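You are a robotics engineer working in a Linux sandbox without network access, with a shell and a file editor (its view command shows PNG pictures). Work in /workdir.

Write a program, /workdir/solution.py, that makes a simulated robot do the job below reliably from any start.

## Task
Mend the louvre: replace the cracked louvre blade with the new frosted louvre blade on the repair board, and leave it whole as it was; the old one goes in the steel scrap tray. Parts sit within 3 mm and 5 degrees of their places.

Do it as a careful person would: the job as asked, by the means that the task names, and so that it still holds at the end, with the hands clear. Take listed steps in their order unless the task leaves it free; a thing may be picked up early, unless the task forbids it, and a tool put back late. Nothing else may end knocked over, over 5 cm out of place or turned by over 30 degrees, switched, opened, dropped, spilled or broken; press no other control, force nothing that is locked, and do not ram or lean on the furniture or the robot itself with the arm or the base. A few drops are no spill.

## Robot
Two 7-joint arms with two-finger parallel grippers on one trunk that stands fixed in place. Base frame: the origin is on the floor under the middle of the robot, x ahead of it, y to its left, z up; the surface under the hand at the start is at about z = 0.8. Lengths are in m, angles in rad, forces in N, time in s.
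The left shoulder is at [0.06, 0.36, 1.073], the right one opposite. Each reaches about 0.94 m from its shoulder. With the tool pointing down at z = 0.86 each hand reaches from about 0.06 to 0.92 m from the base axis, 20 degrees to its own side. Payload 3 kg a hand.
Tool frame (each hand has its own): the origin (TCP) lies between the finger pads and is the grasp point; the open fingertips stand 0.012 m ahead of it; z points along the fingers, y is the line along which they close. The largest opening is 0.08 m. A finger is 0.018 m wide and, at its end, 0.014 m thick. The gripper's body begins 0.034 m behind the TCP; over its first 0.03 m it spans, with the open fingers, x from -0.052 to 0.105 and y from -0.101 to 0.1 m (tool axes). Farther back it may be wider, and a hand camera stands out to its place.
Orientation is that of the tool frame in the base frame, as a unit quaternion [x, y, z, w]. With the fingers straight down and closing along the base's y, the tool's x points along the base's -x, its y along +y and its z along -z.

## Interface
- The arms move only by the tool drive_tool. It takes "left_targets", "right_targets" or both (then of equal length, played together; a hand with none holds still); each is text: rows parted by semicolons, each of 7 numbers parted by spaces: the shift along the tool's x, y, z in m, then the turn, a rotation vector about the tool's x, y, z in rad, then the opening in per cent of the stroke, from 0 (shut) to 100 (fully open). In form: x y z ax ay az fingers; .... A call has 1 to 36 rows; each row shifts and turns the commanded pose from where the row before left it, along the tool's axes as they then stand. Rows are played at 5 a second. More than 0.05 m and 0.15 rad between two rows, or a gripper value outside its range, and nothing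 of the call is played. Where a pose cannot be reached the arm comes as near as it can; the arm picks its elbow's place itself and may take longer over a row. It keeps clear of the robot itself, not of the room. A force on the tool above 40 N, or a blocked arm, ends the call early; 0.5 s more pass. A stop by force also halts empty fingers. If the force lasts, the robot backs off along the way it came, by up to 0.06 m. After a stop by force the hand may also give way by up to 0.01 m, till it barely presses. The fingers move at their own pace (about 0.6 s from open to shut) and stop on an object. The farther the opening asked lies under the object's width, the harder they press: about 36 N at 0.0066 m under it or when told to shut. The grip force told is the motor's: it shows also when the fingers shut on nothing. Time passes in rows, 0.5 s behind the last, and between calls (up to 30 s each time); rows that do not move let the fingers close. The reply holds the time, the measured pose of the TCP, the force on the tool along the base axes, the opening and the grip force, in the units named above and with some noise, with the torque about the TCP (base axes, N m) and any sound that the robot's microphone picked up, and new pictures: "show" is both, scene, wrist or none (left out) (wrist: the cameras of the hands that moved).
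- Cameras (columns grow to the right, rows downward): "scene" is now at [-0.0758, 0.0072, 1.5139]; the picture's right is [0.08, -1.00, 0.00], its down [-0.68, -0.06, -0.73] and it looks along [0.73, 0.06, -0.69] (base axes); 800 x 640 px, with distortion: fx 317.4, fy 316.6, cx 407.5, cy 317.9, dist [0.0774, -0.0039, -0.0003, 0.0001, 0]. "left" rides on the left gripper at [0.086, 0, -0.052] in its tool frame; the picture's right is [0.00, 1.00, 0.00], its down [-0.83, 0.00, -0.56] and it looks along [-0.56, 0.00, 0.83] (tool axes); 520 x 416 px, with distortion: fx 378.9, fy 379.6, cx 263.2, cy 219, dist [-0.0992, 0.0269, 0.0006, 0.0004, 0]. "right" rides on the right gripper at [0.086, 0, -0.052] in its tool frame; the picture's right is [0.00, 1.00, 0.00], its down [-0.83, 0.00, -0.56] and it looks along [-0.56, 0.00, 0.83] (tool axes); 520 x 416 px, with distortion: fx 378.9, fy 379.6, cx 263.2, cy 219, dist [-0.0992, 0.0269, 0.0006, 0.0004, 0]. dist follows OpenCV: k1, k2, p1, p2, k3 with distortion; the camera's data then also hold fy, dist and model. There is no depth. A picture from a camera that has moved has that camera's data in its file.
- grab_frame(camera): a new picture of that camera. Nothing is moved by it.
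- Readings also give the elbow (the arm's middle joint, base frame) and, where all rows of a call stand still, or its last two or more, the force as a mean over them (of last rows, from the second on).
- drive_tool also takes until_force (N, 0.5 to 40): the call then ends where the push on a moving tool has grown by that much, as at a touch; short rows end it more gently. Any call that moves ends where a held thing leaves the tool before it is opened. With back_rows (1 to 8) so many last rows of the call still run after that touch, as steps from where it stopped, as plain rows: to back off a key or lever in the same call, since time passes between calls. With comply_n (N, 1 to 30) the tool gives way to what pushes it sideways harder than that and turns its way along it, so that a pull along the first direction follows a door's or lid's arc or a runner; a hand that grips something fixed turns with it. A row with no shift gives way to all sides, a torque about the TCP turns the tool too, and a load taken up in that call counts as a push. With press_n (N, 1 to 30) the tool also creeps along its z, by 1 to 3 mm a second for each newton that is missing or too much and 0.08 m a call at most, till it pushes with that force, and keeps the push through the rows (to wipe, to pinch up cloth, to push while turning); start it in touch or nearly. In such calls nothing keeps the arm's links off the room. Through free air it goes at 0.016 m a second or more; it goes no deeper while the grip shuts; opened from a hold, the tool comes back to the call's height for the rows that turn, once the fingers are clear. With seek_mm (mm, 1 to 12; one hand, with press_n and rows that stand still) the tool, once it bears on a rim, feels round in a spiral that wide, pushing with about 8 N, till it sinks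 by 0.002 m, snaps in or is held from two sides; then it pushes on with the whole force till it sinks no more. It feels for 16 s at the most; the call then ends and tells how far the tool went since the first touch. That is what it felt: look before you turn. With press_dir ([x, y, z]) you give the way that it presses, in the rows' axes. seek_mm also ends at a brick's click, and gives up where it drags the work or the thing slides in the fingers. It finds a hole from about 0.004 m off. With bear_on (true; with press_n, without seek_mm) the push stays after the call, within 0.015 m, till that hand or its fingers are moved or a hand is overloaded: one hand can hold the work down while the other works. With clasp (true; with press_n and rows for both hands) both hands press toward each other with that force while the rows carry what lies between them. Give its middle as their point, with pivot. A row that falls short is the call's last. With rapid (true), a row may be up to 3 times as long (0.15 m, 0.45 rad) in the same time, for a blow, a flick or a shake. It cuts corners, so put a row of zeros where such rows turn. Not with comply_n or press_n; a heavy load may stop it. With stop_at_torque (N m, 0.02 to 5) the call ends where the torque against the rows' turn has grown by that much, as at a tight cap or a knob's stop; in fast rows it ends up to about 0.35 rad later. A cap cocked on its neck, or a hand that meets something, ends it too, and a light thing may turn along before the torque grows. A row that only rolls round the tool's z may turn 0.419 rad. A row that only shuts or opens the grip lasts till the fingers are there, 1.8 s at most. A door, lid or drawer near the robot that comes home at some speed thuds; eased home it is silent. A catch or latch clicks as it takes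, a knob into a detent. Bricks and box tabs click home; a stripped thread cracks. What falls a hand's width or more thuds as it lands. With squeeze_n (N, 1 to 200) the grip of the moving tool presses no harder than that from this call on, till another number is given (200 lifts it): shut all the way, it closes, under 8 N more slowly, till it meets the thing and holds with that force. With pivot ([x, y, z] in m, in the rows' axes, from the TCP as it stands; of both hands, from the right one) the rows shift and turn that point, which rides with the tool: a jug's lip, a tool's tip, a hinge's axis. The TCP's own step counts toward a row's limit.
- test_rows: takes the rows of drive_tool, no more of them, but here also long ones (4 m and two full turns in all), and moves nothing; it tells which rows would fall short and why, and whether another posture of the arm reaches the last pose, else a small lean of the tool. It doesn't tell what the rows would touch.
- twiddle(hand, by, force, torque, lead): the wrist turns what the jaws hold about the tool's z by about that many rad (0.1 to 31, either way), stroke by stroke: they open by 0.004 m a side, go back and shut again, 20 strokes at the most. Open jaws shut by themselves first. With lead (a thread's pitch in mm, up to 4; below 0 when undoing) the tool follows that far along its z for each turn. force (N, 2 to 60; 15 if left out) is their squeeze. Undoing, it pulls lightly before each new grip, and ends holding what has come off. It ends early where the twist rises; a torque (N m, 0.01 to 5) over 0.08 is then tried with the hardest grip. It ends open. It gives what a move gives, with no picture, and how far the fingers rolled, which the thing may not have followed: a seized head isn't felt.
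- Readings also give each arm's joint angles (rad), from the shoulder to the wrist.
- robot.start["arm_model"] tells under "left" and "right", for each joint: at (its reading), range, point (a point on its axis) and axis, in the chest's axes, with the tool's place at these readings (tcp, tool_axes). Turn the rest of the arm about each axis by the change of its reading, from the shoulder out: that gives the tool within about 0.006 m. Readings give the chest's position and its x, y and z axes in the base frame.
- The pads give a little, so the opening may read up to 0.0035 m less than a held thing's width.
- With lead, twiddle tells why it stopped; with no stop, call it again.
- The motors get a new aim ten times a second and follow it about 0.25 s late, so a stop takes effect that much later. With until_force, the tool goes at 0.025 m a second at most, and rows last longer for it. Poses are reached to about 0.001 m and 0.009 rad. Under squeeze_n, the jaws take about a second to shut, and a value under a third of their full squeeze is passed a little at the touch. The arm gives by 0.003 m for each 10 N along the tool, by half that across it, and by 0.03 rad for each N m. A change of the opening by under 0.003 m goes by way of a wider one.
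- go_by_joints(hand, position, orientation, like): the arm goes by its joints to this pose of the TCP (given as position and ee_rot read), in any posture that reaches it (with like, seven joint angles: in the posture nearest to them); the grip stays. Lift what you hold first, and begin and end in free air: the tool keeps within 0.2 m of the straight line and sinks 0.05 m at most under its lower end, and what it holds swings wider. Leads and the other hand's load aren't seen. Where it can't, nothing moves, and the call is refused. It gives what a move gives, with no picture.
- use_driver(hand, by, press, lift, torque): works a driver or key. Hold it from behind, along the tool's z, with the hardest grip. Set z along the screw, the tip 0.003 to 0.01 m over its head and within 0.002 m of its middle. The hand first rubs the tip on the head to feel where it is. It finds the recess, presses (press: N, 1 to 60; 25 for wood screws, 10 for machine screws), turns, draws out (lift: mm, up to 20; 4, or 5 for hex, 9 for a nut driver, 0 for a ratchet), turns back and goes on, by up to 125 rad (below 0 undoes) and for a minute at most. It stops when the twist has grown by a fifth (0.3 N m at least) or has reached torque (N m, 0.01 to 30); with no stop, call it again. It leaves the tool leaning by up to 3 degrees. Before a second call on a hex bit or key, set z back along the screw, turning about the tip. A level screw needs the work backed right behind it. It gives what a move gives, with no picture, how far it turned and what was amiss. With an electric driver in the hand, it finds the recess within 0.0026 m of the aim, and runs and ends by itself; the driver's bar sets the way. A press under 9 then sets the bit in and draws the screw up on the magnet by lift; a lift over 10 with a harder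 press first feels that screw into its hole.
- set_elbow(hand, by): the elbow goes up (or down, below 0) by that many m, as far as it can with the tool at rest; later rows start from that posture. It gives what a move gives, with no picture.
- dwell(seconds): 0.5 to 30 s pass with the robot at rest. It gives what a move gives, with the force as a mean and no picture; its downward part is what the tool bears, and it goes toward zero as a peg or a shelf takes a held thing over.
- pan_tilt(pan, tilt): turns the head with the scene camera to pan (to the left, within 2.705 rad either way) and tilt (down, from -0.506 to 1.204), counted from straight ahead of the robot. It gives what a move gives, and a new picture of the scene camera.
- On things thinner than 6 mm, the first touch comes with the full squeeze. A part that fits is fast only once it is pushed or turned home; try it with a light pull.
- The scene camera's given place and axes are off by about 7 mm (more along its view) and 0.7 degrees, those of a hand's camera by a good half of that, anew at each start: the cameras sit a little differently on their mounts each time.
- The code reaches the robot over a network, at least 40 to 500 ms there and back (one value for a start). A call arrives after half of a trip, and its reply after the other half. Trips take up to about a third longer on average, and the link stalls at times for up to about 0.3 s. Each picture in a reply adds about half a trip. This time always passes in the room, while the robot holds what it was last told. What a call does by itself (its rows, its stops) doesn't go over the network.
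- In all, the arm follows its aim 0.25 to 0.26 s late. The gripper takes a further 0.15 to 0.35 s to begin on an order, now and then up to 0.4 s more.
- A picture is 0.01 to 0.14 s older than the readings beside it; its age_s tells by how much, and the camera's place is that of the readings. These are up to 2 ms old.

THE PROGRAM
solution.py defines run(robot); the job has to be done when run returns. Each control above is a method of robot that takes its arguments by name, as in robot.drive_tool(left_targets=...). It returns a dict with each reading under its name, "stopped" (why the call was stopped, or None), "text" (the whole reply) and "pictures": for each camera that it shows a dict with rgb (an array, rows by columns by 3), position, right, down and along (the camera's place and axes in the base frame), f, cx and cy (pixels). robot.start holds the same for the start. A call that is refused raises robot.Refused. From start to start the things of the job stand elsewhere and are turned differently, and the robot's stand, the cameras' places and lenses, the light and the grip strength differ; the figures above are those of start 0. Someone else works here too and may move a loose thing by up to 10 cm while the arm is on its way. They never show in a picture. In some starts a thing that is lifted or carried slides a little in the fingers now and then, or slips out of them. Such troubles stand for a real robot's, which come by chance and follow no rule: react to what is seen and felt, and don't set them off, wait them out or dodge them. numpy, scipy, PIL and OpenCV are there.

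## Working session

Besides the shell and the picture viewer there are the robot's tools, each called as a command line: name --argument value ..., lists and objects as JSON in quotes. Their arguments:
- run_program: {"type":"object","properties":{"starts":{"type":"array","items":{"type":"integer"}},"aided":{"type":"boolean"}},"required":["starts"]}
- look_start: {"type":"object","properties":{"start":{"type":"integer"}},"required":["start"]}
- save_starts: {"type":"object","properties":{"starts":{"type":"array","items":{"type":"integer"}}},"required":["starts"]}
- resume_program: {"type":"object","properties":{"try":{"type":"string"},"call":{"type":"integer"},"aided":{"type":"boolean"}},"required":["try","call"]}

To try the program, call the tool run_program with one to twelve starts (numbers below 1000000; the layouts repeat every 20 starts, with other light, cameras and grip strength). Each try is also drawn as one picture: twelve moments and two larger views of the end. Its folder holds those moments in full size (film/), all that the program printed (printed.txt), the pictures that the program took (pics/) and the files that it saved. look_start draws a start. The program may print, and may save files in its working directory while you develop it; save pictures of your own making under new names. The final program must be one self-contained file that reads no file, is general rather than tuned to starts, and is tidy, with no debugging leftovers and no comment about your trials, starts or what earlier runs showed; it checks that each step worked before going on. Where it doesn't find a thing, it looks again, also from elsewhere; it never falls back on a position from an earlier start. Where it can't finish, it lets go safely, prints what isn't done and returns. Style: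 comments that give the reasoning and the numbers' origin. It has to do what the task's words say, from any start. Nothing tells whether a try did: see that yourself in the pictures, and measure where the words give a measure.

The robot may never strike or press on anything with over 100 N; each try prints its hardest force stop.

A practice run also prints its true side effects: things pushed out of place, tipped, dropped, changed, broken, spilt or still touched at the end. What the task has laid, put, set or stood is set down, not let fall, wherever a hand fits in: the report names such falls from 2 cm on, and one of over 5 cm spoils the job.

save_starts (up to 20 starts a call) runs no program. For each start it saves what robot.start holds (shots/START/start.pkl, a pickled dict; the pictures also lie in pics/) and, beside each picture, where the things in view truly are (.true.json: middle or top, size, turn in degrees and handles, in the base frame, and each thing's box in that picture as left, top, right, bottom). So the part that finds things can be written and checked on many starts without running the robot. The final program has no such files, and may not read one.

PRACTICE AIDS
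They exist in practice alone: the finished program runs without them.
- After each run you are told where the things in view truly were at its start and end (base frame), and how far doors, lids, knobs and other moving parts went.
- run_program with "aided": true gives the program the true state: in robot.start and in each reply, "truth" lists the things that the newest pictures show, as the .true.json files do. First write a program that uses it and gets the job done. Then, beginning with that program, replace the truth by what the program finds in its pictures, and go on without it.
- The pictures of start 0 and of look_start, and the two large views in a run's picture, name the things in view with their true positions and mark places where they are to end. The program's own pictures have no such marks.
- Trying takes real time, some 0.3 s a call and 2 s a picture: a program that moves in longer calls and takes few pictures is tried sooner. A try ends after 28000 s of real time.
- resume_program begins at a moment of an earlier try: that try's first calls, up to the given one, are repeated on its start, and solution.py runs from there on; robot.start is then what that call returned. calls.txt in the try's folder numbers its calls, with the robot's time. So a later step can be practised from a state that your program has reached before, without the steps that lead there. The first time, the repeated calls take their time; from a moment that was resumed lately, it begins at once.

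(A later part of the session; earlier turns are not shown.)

View /workdir/runs/002_start1/pics/000_scene.png

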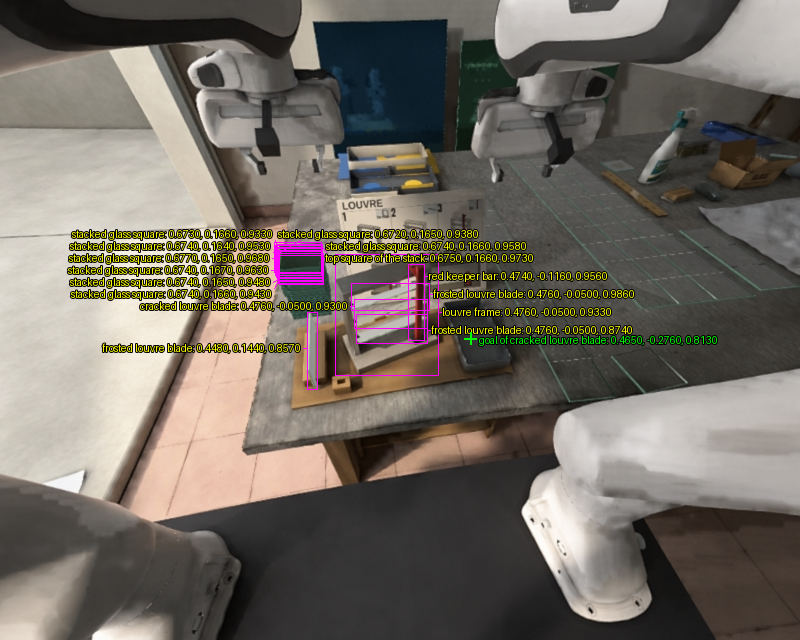

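```bash
cd /workdir; python3 -c "
import cv2,numpy as np
for j in range(2):
  ims=[cv2.imread(f'shots/{i}/pics/000_{c}.png') for i in range(j*10,j*10+6) for c in ('right','left')]
  cv2.imwrite(f'v/all{j}.png',np.vstack([np.hstack(ims[k*4:k*4+4]) for k in range(3)]))
"
```

```text
(no output)
```

View /workdir/v/all0.png

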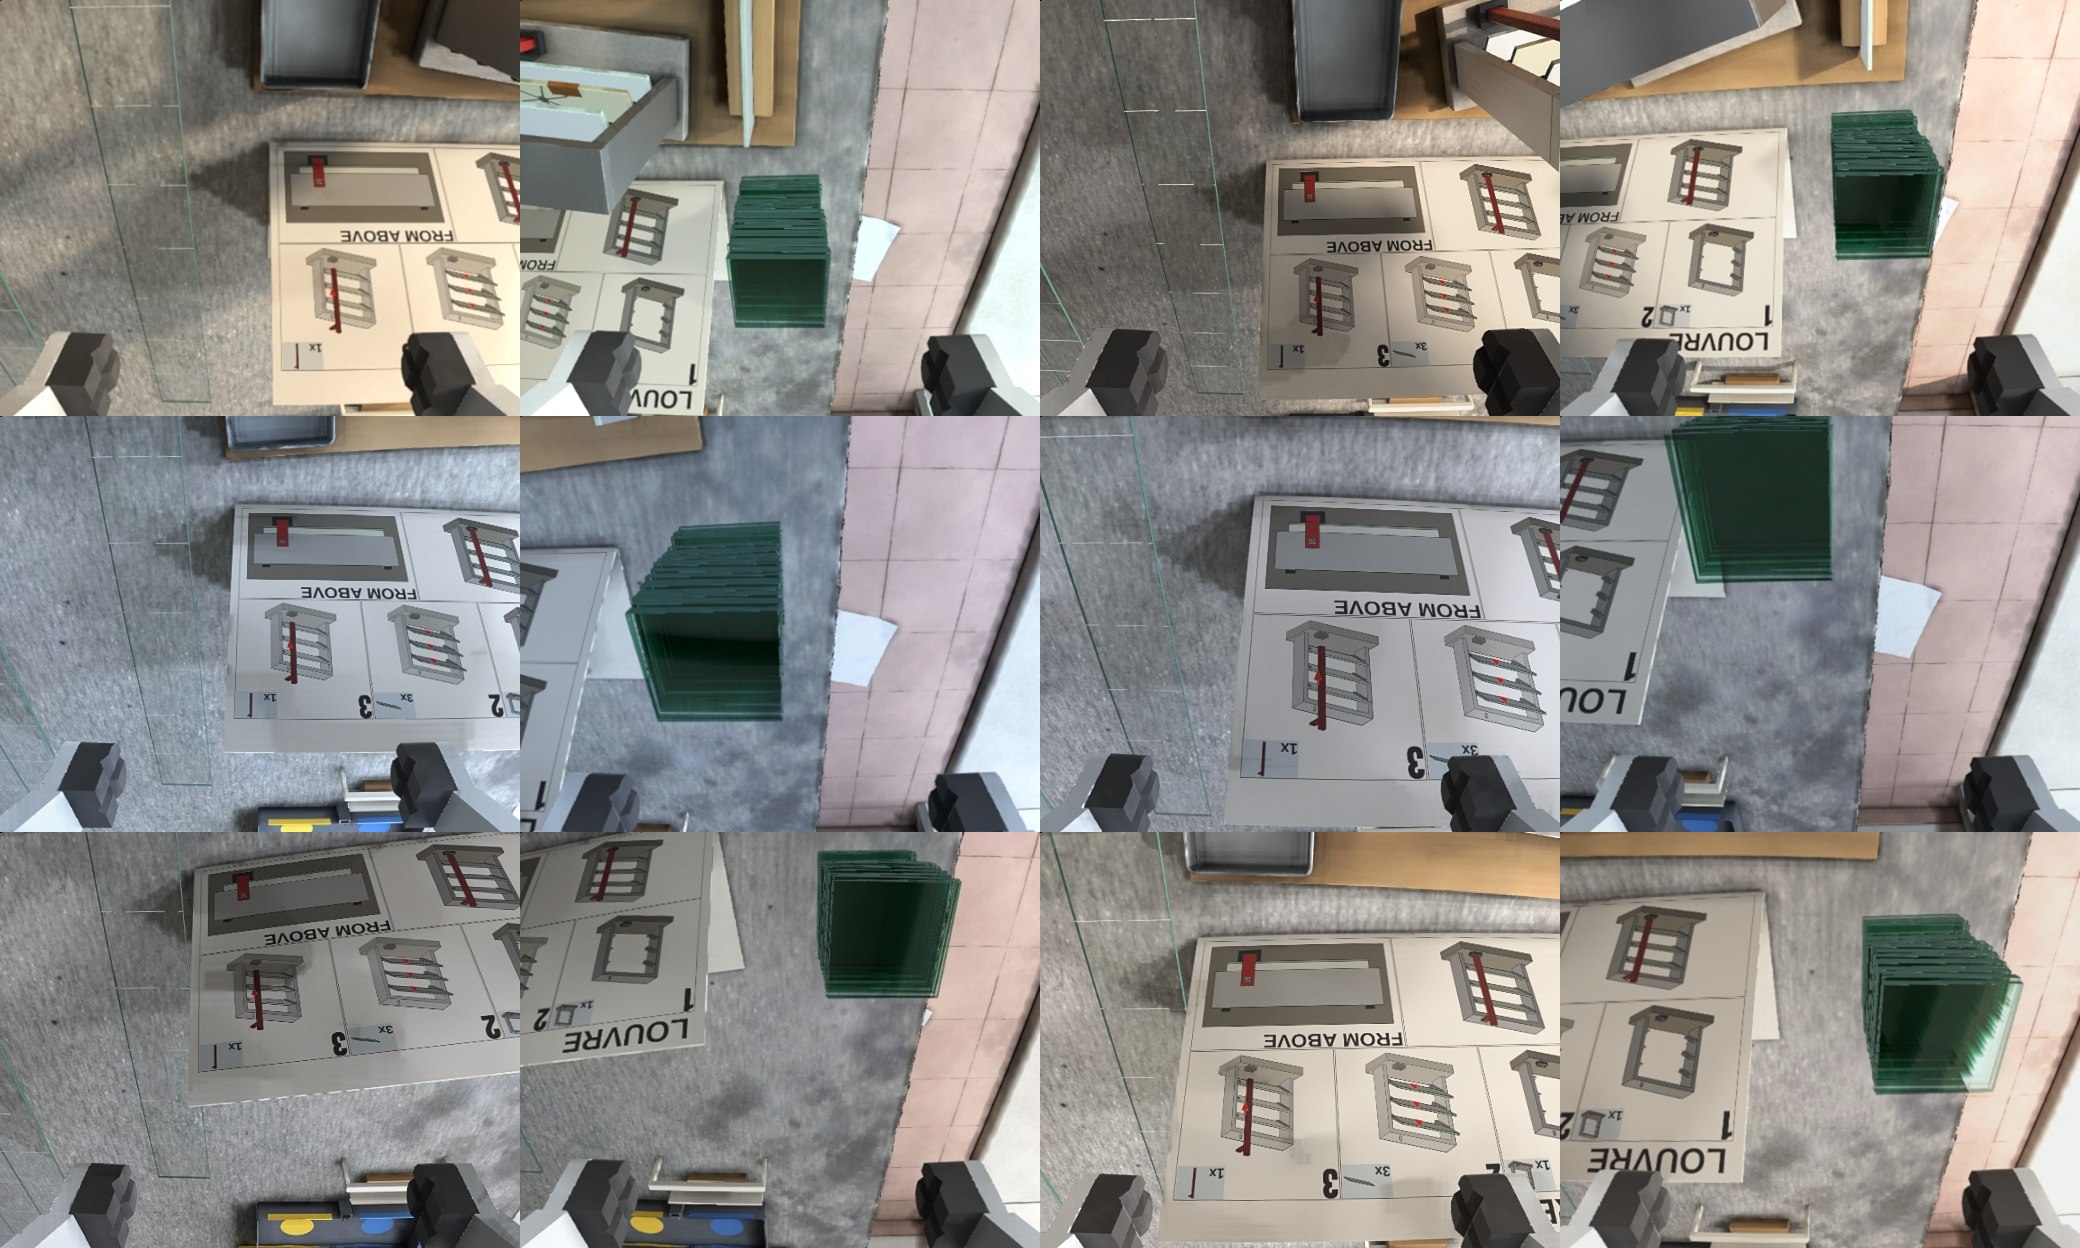

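```bash
cd /workdir; mkdir -p dev; cat > dev/base.py <<'EOF'
import numpy as np, cv2, time, json, pickle
from scipy.spatial.transform import Rotation as Rot
def unit(v):
    v=np.asarray(v,float); return v/np.linalg.norm(v)
def Rz(a): return Rot.from_rotvec([0,0,a]).as_matrix()
CAM_P=np.array([0.086,0,-0.052]); CAM_R=np.array([[0,1,0],[-0.8273,0,-0.5618],[-0.5618,0,0.8273]]).T
class Arm:
    def __init__(s,robot,name):
        s.r=robot; s.n=name; s.take(robot.start); s.open=min(100,robot.start[name+'_finger_gap']/0.0008)
    def take(s,rep):
        s.rep=rep; s.p=np.array(rep[s.n+'_position']); s.R=Rot.from_quat(rep[s.n+'_ee_rot']).as_matrix()
        s.F=np.array(rep[s.n+'_contact_force']); s.T=np.array(rep[s.n+'_ft_torque']); s.gap=rep[s.n+'_finger_gap']; s.q=rep[s.n+'_joint angles']
    def rows(s,way,step=0.04,turn=0.13):
        p,R=s.p,s.R; out=[]
        for (p1,R1) in way:
            rv=Rot.from_matrix(R.T@R1).as_rotvec()
            n=int(max(1,np.ceil(np.linalg.norm(p1-p)/step),np.ceil(np.linalg.norm(rv)/turn)))
            d=(p1-p)/n
            for i in range(n):
                out.append(list(R.T@d)+list(rv/n)+[s.open]); R=R@Rot.from_rotvec(rv/n).as_matrix()
            p=p1
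        return out
    def play(s,rows,**k):
        for i in range(0,len(rows),36):
            txt='; '.join(' '.join('%.5f'%x for x in r) for r in rows[i:i+36])
            rep=s.r.drive_tool(**{s.n+'_targets':txt},**k); s.take(rep)
            if rep['stopped']: break
        return rep
    def move(s,p,R=None,step=0.04,turn=0.13,**k):
        R=s.R if R is None else R; p=np.array(p,float)
        rep=s.play(s.rows([(p,R)],step,turn),**k)
        print(s.n,'move err mm',np.round((s.p-p)*1e3,1),'rot',np.round(Rot.from_matrix(s.R@R.T).as_rotvec(),4),'F',s.F,'T',s.T,'gap',s.gap,'q',s.q,rep['stopped'],'t',rep['clock'])
        return rep
    def grip(s,o,**k):
        s.open=o; rep=s.play([[0]*6+[o]]*3,**k); print(s.n,'grip',s.gap,rep[s.n+'_gripper_force'],s.F,s.T,rep['stopped']); return rep
def cam_pose(c,t,down):
    a=unit(np.array(t)-c); d=unit(np.array(down)-a*(a@np.array(down))); r=np.cross(d,a)
    R=np.array([r,d,a]).T@CAM_R.T
    return np.array(c)-R@CAM_P,R
def thing(rep,name):
    return [t for t in rep['truth'] if t['name']==name]
EOF
cat > dev/e1.py <<'EOF'
def run(robot):
    print(type(robot.start['truth']))
    fr=thing(robot.start,'louvre frame')[0]; C=np.array(fr['centre'])*[1,1,0]; F=Rz(np.radians(fr['yaw']+90))
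    W=lambda *p: C+F@np.array(p)
    L=Arm(robot,'left'); R=Arm(robot,'right')
    def look(A,c,t,down=(1,0,1)):
        p,Q=cam_pose(W(*c),W(*t),F@np.array(down))
        print('tcp local',F.T@(p-C))
        A.move(p,Q); rep=robot.grab_frame(camera=A.n); print(rep['text'][-300:])
    R.move(R.p+[-0.15,-0.15,0.05])
    L.move([0.3,0.37,1.25])
    look(L,(-0.25,0.0,1.15),(0,0,0.95))
    look(L,(-0.25,0.0,1.0),(0,0,0.93))
    look(L,(-0.18,0.0,0.96),(0,0,0.93))
    look(L,(-0.16,-0.05,0.98),(0,0.09,0.93))
    look(L,(-0.16,0.05,0.98),(0,-0.09,0.93))
    look(L,(-0.16,0.03,0.95),(-0.04,-0.06,0.84))
    look(L,(-0.18,0.0,1.10),(0,-0.06,1.04))
    look(L,(-0.12,0.0,1.16),(0,-0.06,1.05))
    look(L,(-0.12,0.17,1.18),(-0.05,0.19,0.85))
    look(L,(-0.25,0.2,1.1),(-0.05,0.19,0.85))
    look(L,(-0.10,0.26,1.0),(-0.0,0.0,0.95),(0,0,1))
    L.move(L.p+[0,0.1,0.2])
    look(R,(-0.10,-0.25,1.18),(-0.03,-0.23,0.81))
    look(R,(-0.06,-0.25,1.10),(-0.02,-0.06,1.04),(0,0,1))
    look(R,(-0.06,-0.28,1.0),(-0.02,-0.06,0.95),(0,0,1))
EOF
cat dev/base.py dev/e1.py > solution.py
```

```text
(no output)
```

run_program --starts '[0]' --aided true

```text
start 0: the program ran to its end; ended at 45 s after 31 calls; force stops 1, the hardest at 45 N; side effects: none; picture: runs/003_start0/film.png
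truly, at the start (base frame, m): louvre frame middle [0.575, 0.14, 0.933], turned -97.0 degrees; frosted louvre blade middle [0.575, 0.14, 0.874], turned -97.0 degrees; frosted louvre blade middle [0.541, 0.33, 0.857], turned -1.0 degrees; frosted louvre blade middle [0.575, 0.14, 0.986], turned -97.0 degrees; red keeper bar middle [0.546, 0.081, 0.956], turned -97.0 degrees; cracked louvre blade middle [0.575, 0.14, 0.93], turned -97.0 degrees; steel scrap tray top [0.533, -0.09, 0.813], turned -91.0 degrees; top square of the stack middle [0.775, 0.365, 0.973], turned -89.0 degrees; stacked glass square middle [0.777, 0.365, 0.968], turned -90.0 degrees; stacked glass square middle [0.774, 0.367, 0.963], turned -90.0 degrees; stacked glass square middle [0.774, 0.366, 0.958], turned -90.0 degrees; stacked glass square middle [0.774, 0.364, 0.953], turned -89.0 degrees; stacked glass square middle [0.774, 0.365, 0.948], turned -89.0 degrees; stacked glass square middle [0.774, 0.365, 0.943], turned -89.0 degrees; stacked glass square middle [0.772, 0.365, 0.938], turned -89.0 degrees; stacked glass square middle [0.773, 0.365, 0.933], turned -89.0 degrees
truly, at the end (base frame, m): louvre frame middle [0.576, 0.139, 0.933], turned -97.0 degrees; frosted louvre blade middle [0.576, 0.139, 0.874], turned -97.0 degrees; frosted louvre blade middle [0.541, 0.33, 0.857], turned -1.0 degrees; frosted louvre blade middle [0.576, 0.138, 0.986], turned -97.0 degrees; red keeper bar middle [0.548, 0.08, 0.956], turned -98.0 degrees; cracked louvre blade middle [0.576, 0.139, 0.93], turned -97.0 degrees; steel scrap tray top [0.533, -0.09, 0.813], turned -91.0 degrees; steel scrap tray middle [0.533, -0.09, 0.826], turned -91.0 degrees; repair board middle [0.537, 0.115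, 0.819], turned -91.0 degrees; second square of the single glass strip middle [0.511, -0.299, 0.802], turned -91.0 degrees; leaflet middle [0.818, 0.073, 0.933], turned -90.0 degrees; top square of the stack middle [0.775, 0.365, 0.973], turned -89.0 degrees; first square of the single glass strip middle [0.402, -0.297, 0.802], turned -91.0 degrees; stacked glass square middle [0.777, 0.365, 0.968], turned -90.0 degrees; stacked glass square middle [0.774, 0.367, 0.963], turned -90.0 degrees; third square of the single glass strip middle [0.62, -0.301, 0.802], turned -91.0 degrees
9, 2.571, 1.456, 0.635, -1.372] None t 17.9
taken
tcp local [-0.07243372 -0.01341966  0.92660493]
left move err mm [ 3.4  9.1 30.9] rot [-0.0763 -0.1104  0.0212] F [-3.1  0.2  4.7] T [ 0.07 -0.32  0.09] gap 0.0801 q [0.173, -0.066, 0.271, 2.555, 1.08, 0.431, -0.949] stopped in row 4 (left hand): the force on the tool passed its limit at 45 N (the readings are from after the stop); the commanded pose is now the measured one t 19.9
taken
tcp local [-0.08248426 -0.02157809  1.11120338]
left move err mm [ 2.9  2.2 -1.3] rot [-0.0026  0.0156 -0.004 ] F [ 0.9 -0.2  0.2] T [0.05 0.01 0.  ] gap 0.0801 q [0.112, -0.457, 0.415, 2.623, 0.827, 0.354, -0.433] None t 22.0
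taken
tcp local [-0.02833338 -0.030995    1.13285244]
left move err mm [-0.6 -1.   2.5] rot [ 0.0045 -0.0024  0.0004] F [-0.3  0.6  0.7] T [ 0.04 -0.03  0.  ] gap 0.0801 q [-0.075, -0.216, 0.466, 2.199, 0.419, 0.902, -0.173] None t 23.8
taken
tcp local [-0.0601096   0.17701459  1.0995986 ]
left move err mm [ 0.7 -0.9 -0.9] rot [-0.0051  0.0015 -0.0017] F [ 0.3  0.4 -0.9] T [-0.01  0.01  0.  ] gap 0.0801 q [-0.237, 0.017, 0.335, 1.929, -0.038, 1.583, 0.04] None t 26.3
taken
tcp local [-0.16022959  0.19700319  1.05491406]
left move err mm [-1.9  0.7 -3.6] rot [-0.0022 -0.0013 -0.0029] F [ 0.2 -0.3 -0.4] T [ 0.   -0.02 -0.02] gap 0.0801 q [-0.244, -0.562, 0.236, 2.677, 0.201, 0.948, -0.297] None t 29.1
taken
tcp local [-0.06506913  0.16917974  1.0251389 ]
left move err mm [1.7 0.3 1.3] rot [ 0.0066 -0.001   0.0065] F [0.1 0.2 0.1] T [0.01 0.01 0.  ] gap 0.0801 q [0.244, -0.171, -0.367, 2.468, 0.935, 0.963, -2.053] None t 33.2
taken
left move err mm [ 0.7 -1.4  0.4] rot [-0.0013  0.0001 -0.0032] F [-0.4 -0.4  0.3] T [ 0.03 -0.03  0.  ] gap 0.0801 q [0.127, -0.293, -0.469, 2.077, 0.665, 1.431, -1.773] None t 36.3
tcp local [-0.04188415 -0.2436426   1.09825294]
right move err mm [-0.9 -1.4  1.2] rot [-0.0027 -0.0007 -0.0036] F [-0.2 -0.6 -0.3] T [ 0.   -0.04  0.03] gap 0.0801 q [0.309, 0.086, 0.14, 1.857, 0.223, 1.539, 0.473] None t 38.5
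taken
tcp local [-0.03947236 -0.15249372  1.11309926]
right move err mm [ 1.6 -0.1 -1.5] rot [-0.0009  0.0016  0.0035] F [-0.1  0.4 -0.1] T [-0.01  0.02  0.03] gap 0.0801 q [0.494, -0.133, 0.117, 2.283, 0.799, 0.564, -1.227] None t 42.3
taken
tcp local [-0.04241842 -0.18330129  1.02099279]
right move err mm [-1.9  1.2  0.9] rot [ 0.0009 -0.0033  0.0016] F [ 0.5  0.3 -0.7] T [-0.01  0.01 -0.05] gap 0.0801 q [0.531, -0.056, 0.072, 2.403, 1.26, 0.466, -1.745] None t 44.0
taken
```

```bash
cd /workdir; ls runs/003_start0 runs/003_start0/pics; head -30 runs/003_start0/printed.txt; cat > dev/mont.py <<'EOF'
import cv2,sys,numpy as np
# mont.py out cols scale files...
out,cols,sc=sys.argv[1],int(sys.argv[2]),float(sys.argv[3]); fs=sys.argv[4:]
ims=[]
for f in fs:
    im=cv2.imread(f); im=cv2.resize(im,(int(520*sc),int(416*sc)),interpolation=cv2.INTER_CUBIC if sc*520>=im.shape[1] else cv2.INTER_AREA)
    cv2.putText(im,'/'.join(f.split('/')[-3:]).replace('pics/','')[-40:],(4,14),0,0.45,(0,255,255),1); ims.append(im)
while len(ims)%cols: ims.append(ims[0]*0)
cv2.imwrite(out,np.vstack([np.hstack(ims[i:i+cols]) for i in range(0,len(ims),cols)]))
EOF
```

```text
runs/003_start0:
calls.txt
film
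film.png
pics
printed.txt
solution.py

runs/003_start0/pics:
000_left.json
000_left.png
000_right.json
000_right.png
000_scene.json
000_scene.png
005_left.json
005_left.png
007_left.json
007_left.png
009_left.json
009_left.png
012_left.json
012_left.png
014_left.json
014_left.png
017_left.json
017_left.png
019_left.json
019_left.png
021_left.json
021_left.png
024_left.json
024_left.png
026_left.json
026_left.png
029_left.json
029_left.png
033_right.json
033_right.png
035_right.json
035_right.png
038_right.json
038_right.png
<class 'list'>
right move err mm [ 1.9 -1.1 -0.8] rot [ 0.002 -0.002  0.   ] F [1.6 0.  0.5] T [-0.04  0.04  0.  ] gap 0.0801 q [0.185, -0.436, -0.033, 2.058, -0.012, 1.518, 0.155] None t 1.9
left move err mm [ 0.  -0.1 -0.6] rot [0. 0. 0.] F [ 0.7 -0.4  0.5] T [ 0.01 -0.01  0.  ] gap 0.0801 q [-0.014, -0.976, -0.014, 2.398, -0.012, 1.719, -0.024] None t 4.8
tcp local [-1.52483729e-01 -1.73501920e-17  1.12568896e+00]
left move err mm [-0.1 -1.6 -0.6] rot [0.004  0.0036 0.0033] F [-0.1 -0.7 -1. ] T [-0.01  0.    0.  ] gap 0.0801 q [0.096, -0.644, 0.41, 2.578, 0.18, 0.894, 0.253] None t 7.0
taken
tcp local [-1.50741544e-01 -2.26845826e-17  1.01575464e+00]
left move err mm [1.1 0.2 1.3] rot [-0.0022 -0.0004 -0.0001] F [-0.4 -0.1 -0.8] T [0.02 0.01 0.  ] gap 0.0801 q [-0.047, -0.567, 0.717, 2.976, 0.152, -0.005, 0.429] None t 9.8
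taken
tcp local [-8.30143628e-02 -1.96155740e-17  9.86348357e-01]
left move err mm [-0.3  0.5  1.1] rot [-0.0031 -0.0023 -0.0032] F [ 0.5 -0.3 -0.2] T [-0.03  0.02  0.01] gap 0.0801 q [-0.74, -0.353, 1.344, 2.84, 0.223, -0.333, 0.354] None t 11.5
taken
tcp local [-0.07306525 -0.00169808  0.99448187]
left move err mm [-3.1 -1.1  0.2] rot [-0.0013 -0.0036 -0.0168] F [-9.2 -0.7  5.3] T [-0.32  0.   -0.65] gap 0.0792 q [-0.915, -1.004, 1.559, 2.414, 0.227, 0.778, 0.719] None t 14.1
taken
tcp local [-0.07306525  0.00169808  0.99448187]
left move err mm [ 2.7  1.  -1.6] rot [0.0038 0.0037 0.0154] F [-0.7  0.  -0.8] T [ 0.    0.   -0.01] gap 0.0801 q [0.148, -0.15, 0.19, 2.571, 1.456, 0.635, -1.372] None t 17.9
taken
tcp local [-0.07243372 -0.01341966  0.92660493]
left move err mm [ 3.4  9.1 30.9] rot [-0.0763 -0.1104  0.0212] F [-3.1  0.2  4.7] T [ 0.07 -0.32  0.09] gap 0.0801 q [0.173, -0.066, 0.271, 2.555, 1.08, 0.431, -0.949] stopped in row 4 (left hand): the force on the tool passed its limit at 45 N (the readings are from after the stop); the commanded pose is now the measured one t 19.9
taken
tcp local [-0.08248426 -0.02157809  1.11120338]
left move err mm [ 2.9  2.2 -1.3] rot [-0.0026  0.0156 -0.004 ] F [ 0.9 -0.2  0.2] T [0.05 0.01 0.  ] gap 0.0801 q [0.112, -0.457, 0.415, 2.623, 0.827, 0.354, -0.433] None t 22.0
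taken
tcp local [-0.02833338 -0.030995    1.13285244]
left move err mm [-0.6 -1.   2.5] rot [ 0.0045 -0.0024  0.0004] F [-0.3  0.6  0.7] T [ 0.04 -0.03  0.  ] gap 0.0801 q [-0.075, -0.216, 0.466, 2.199, 0.419, 0.902, -0.173] None t 23.8
taken
tcp local [-0.0601096   0.17701459  1.0995986 ]
left move err mm [ 0.7 -0.9 -0.9] rot [-0.0051  0.0015 -0.0017] F [ 0.3  0.4 -0.9] T [-0.01  0.01  0.  ] gap 0.0801 q [-0.237, 0.017, 0.335, 1.929, -0.038, 1.583, 0.04] None t 26.3
taken
```

```bash
cd /workdir; P=runs/003_start0/pics; python3 dev/mont.py v/a.png 2 1.8 $P/005_left.png $P/007_left.png $P/009_left.png $P/012_left.png; python3 dev/mont.py v/b.png 2 1.8 $P/014_left.png $P/017_left.png $P/019_left.png $P/021_left.png;  python3 dev/mont.py v/c.png 3 1.3 $P/024_left.png $P/026_left.png $P/029_left.png $P/033_right.png $P/035_right.png $P/038_right.png
```

```text
(no output)
```

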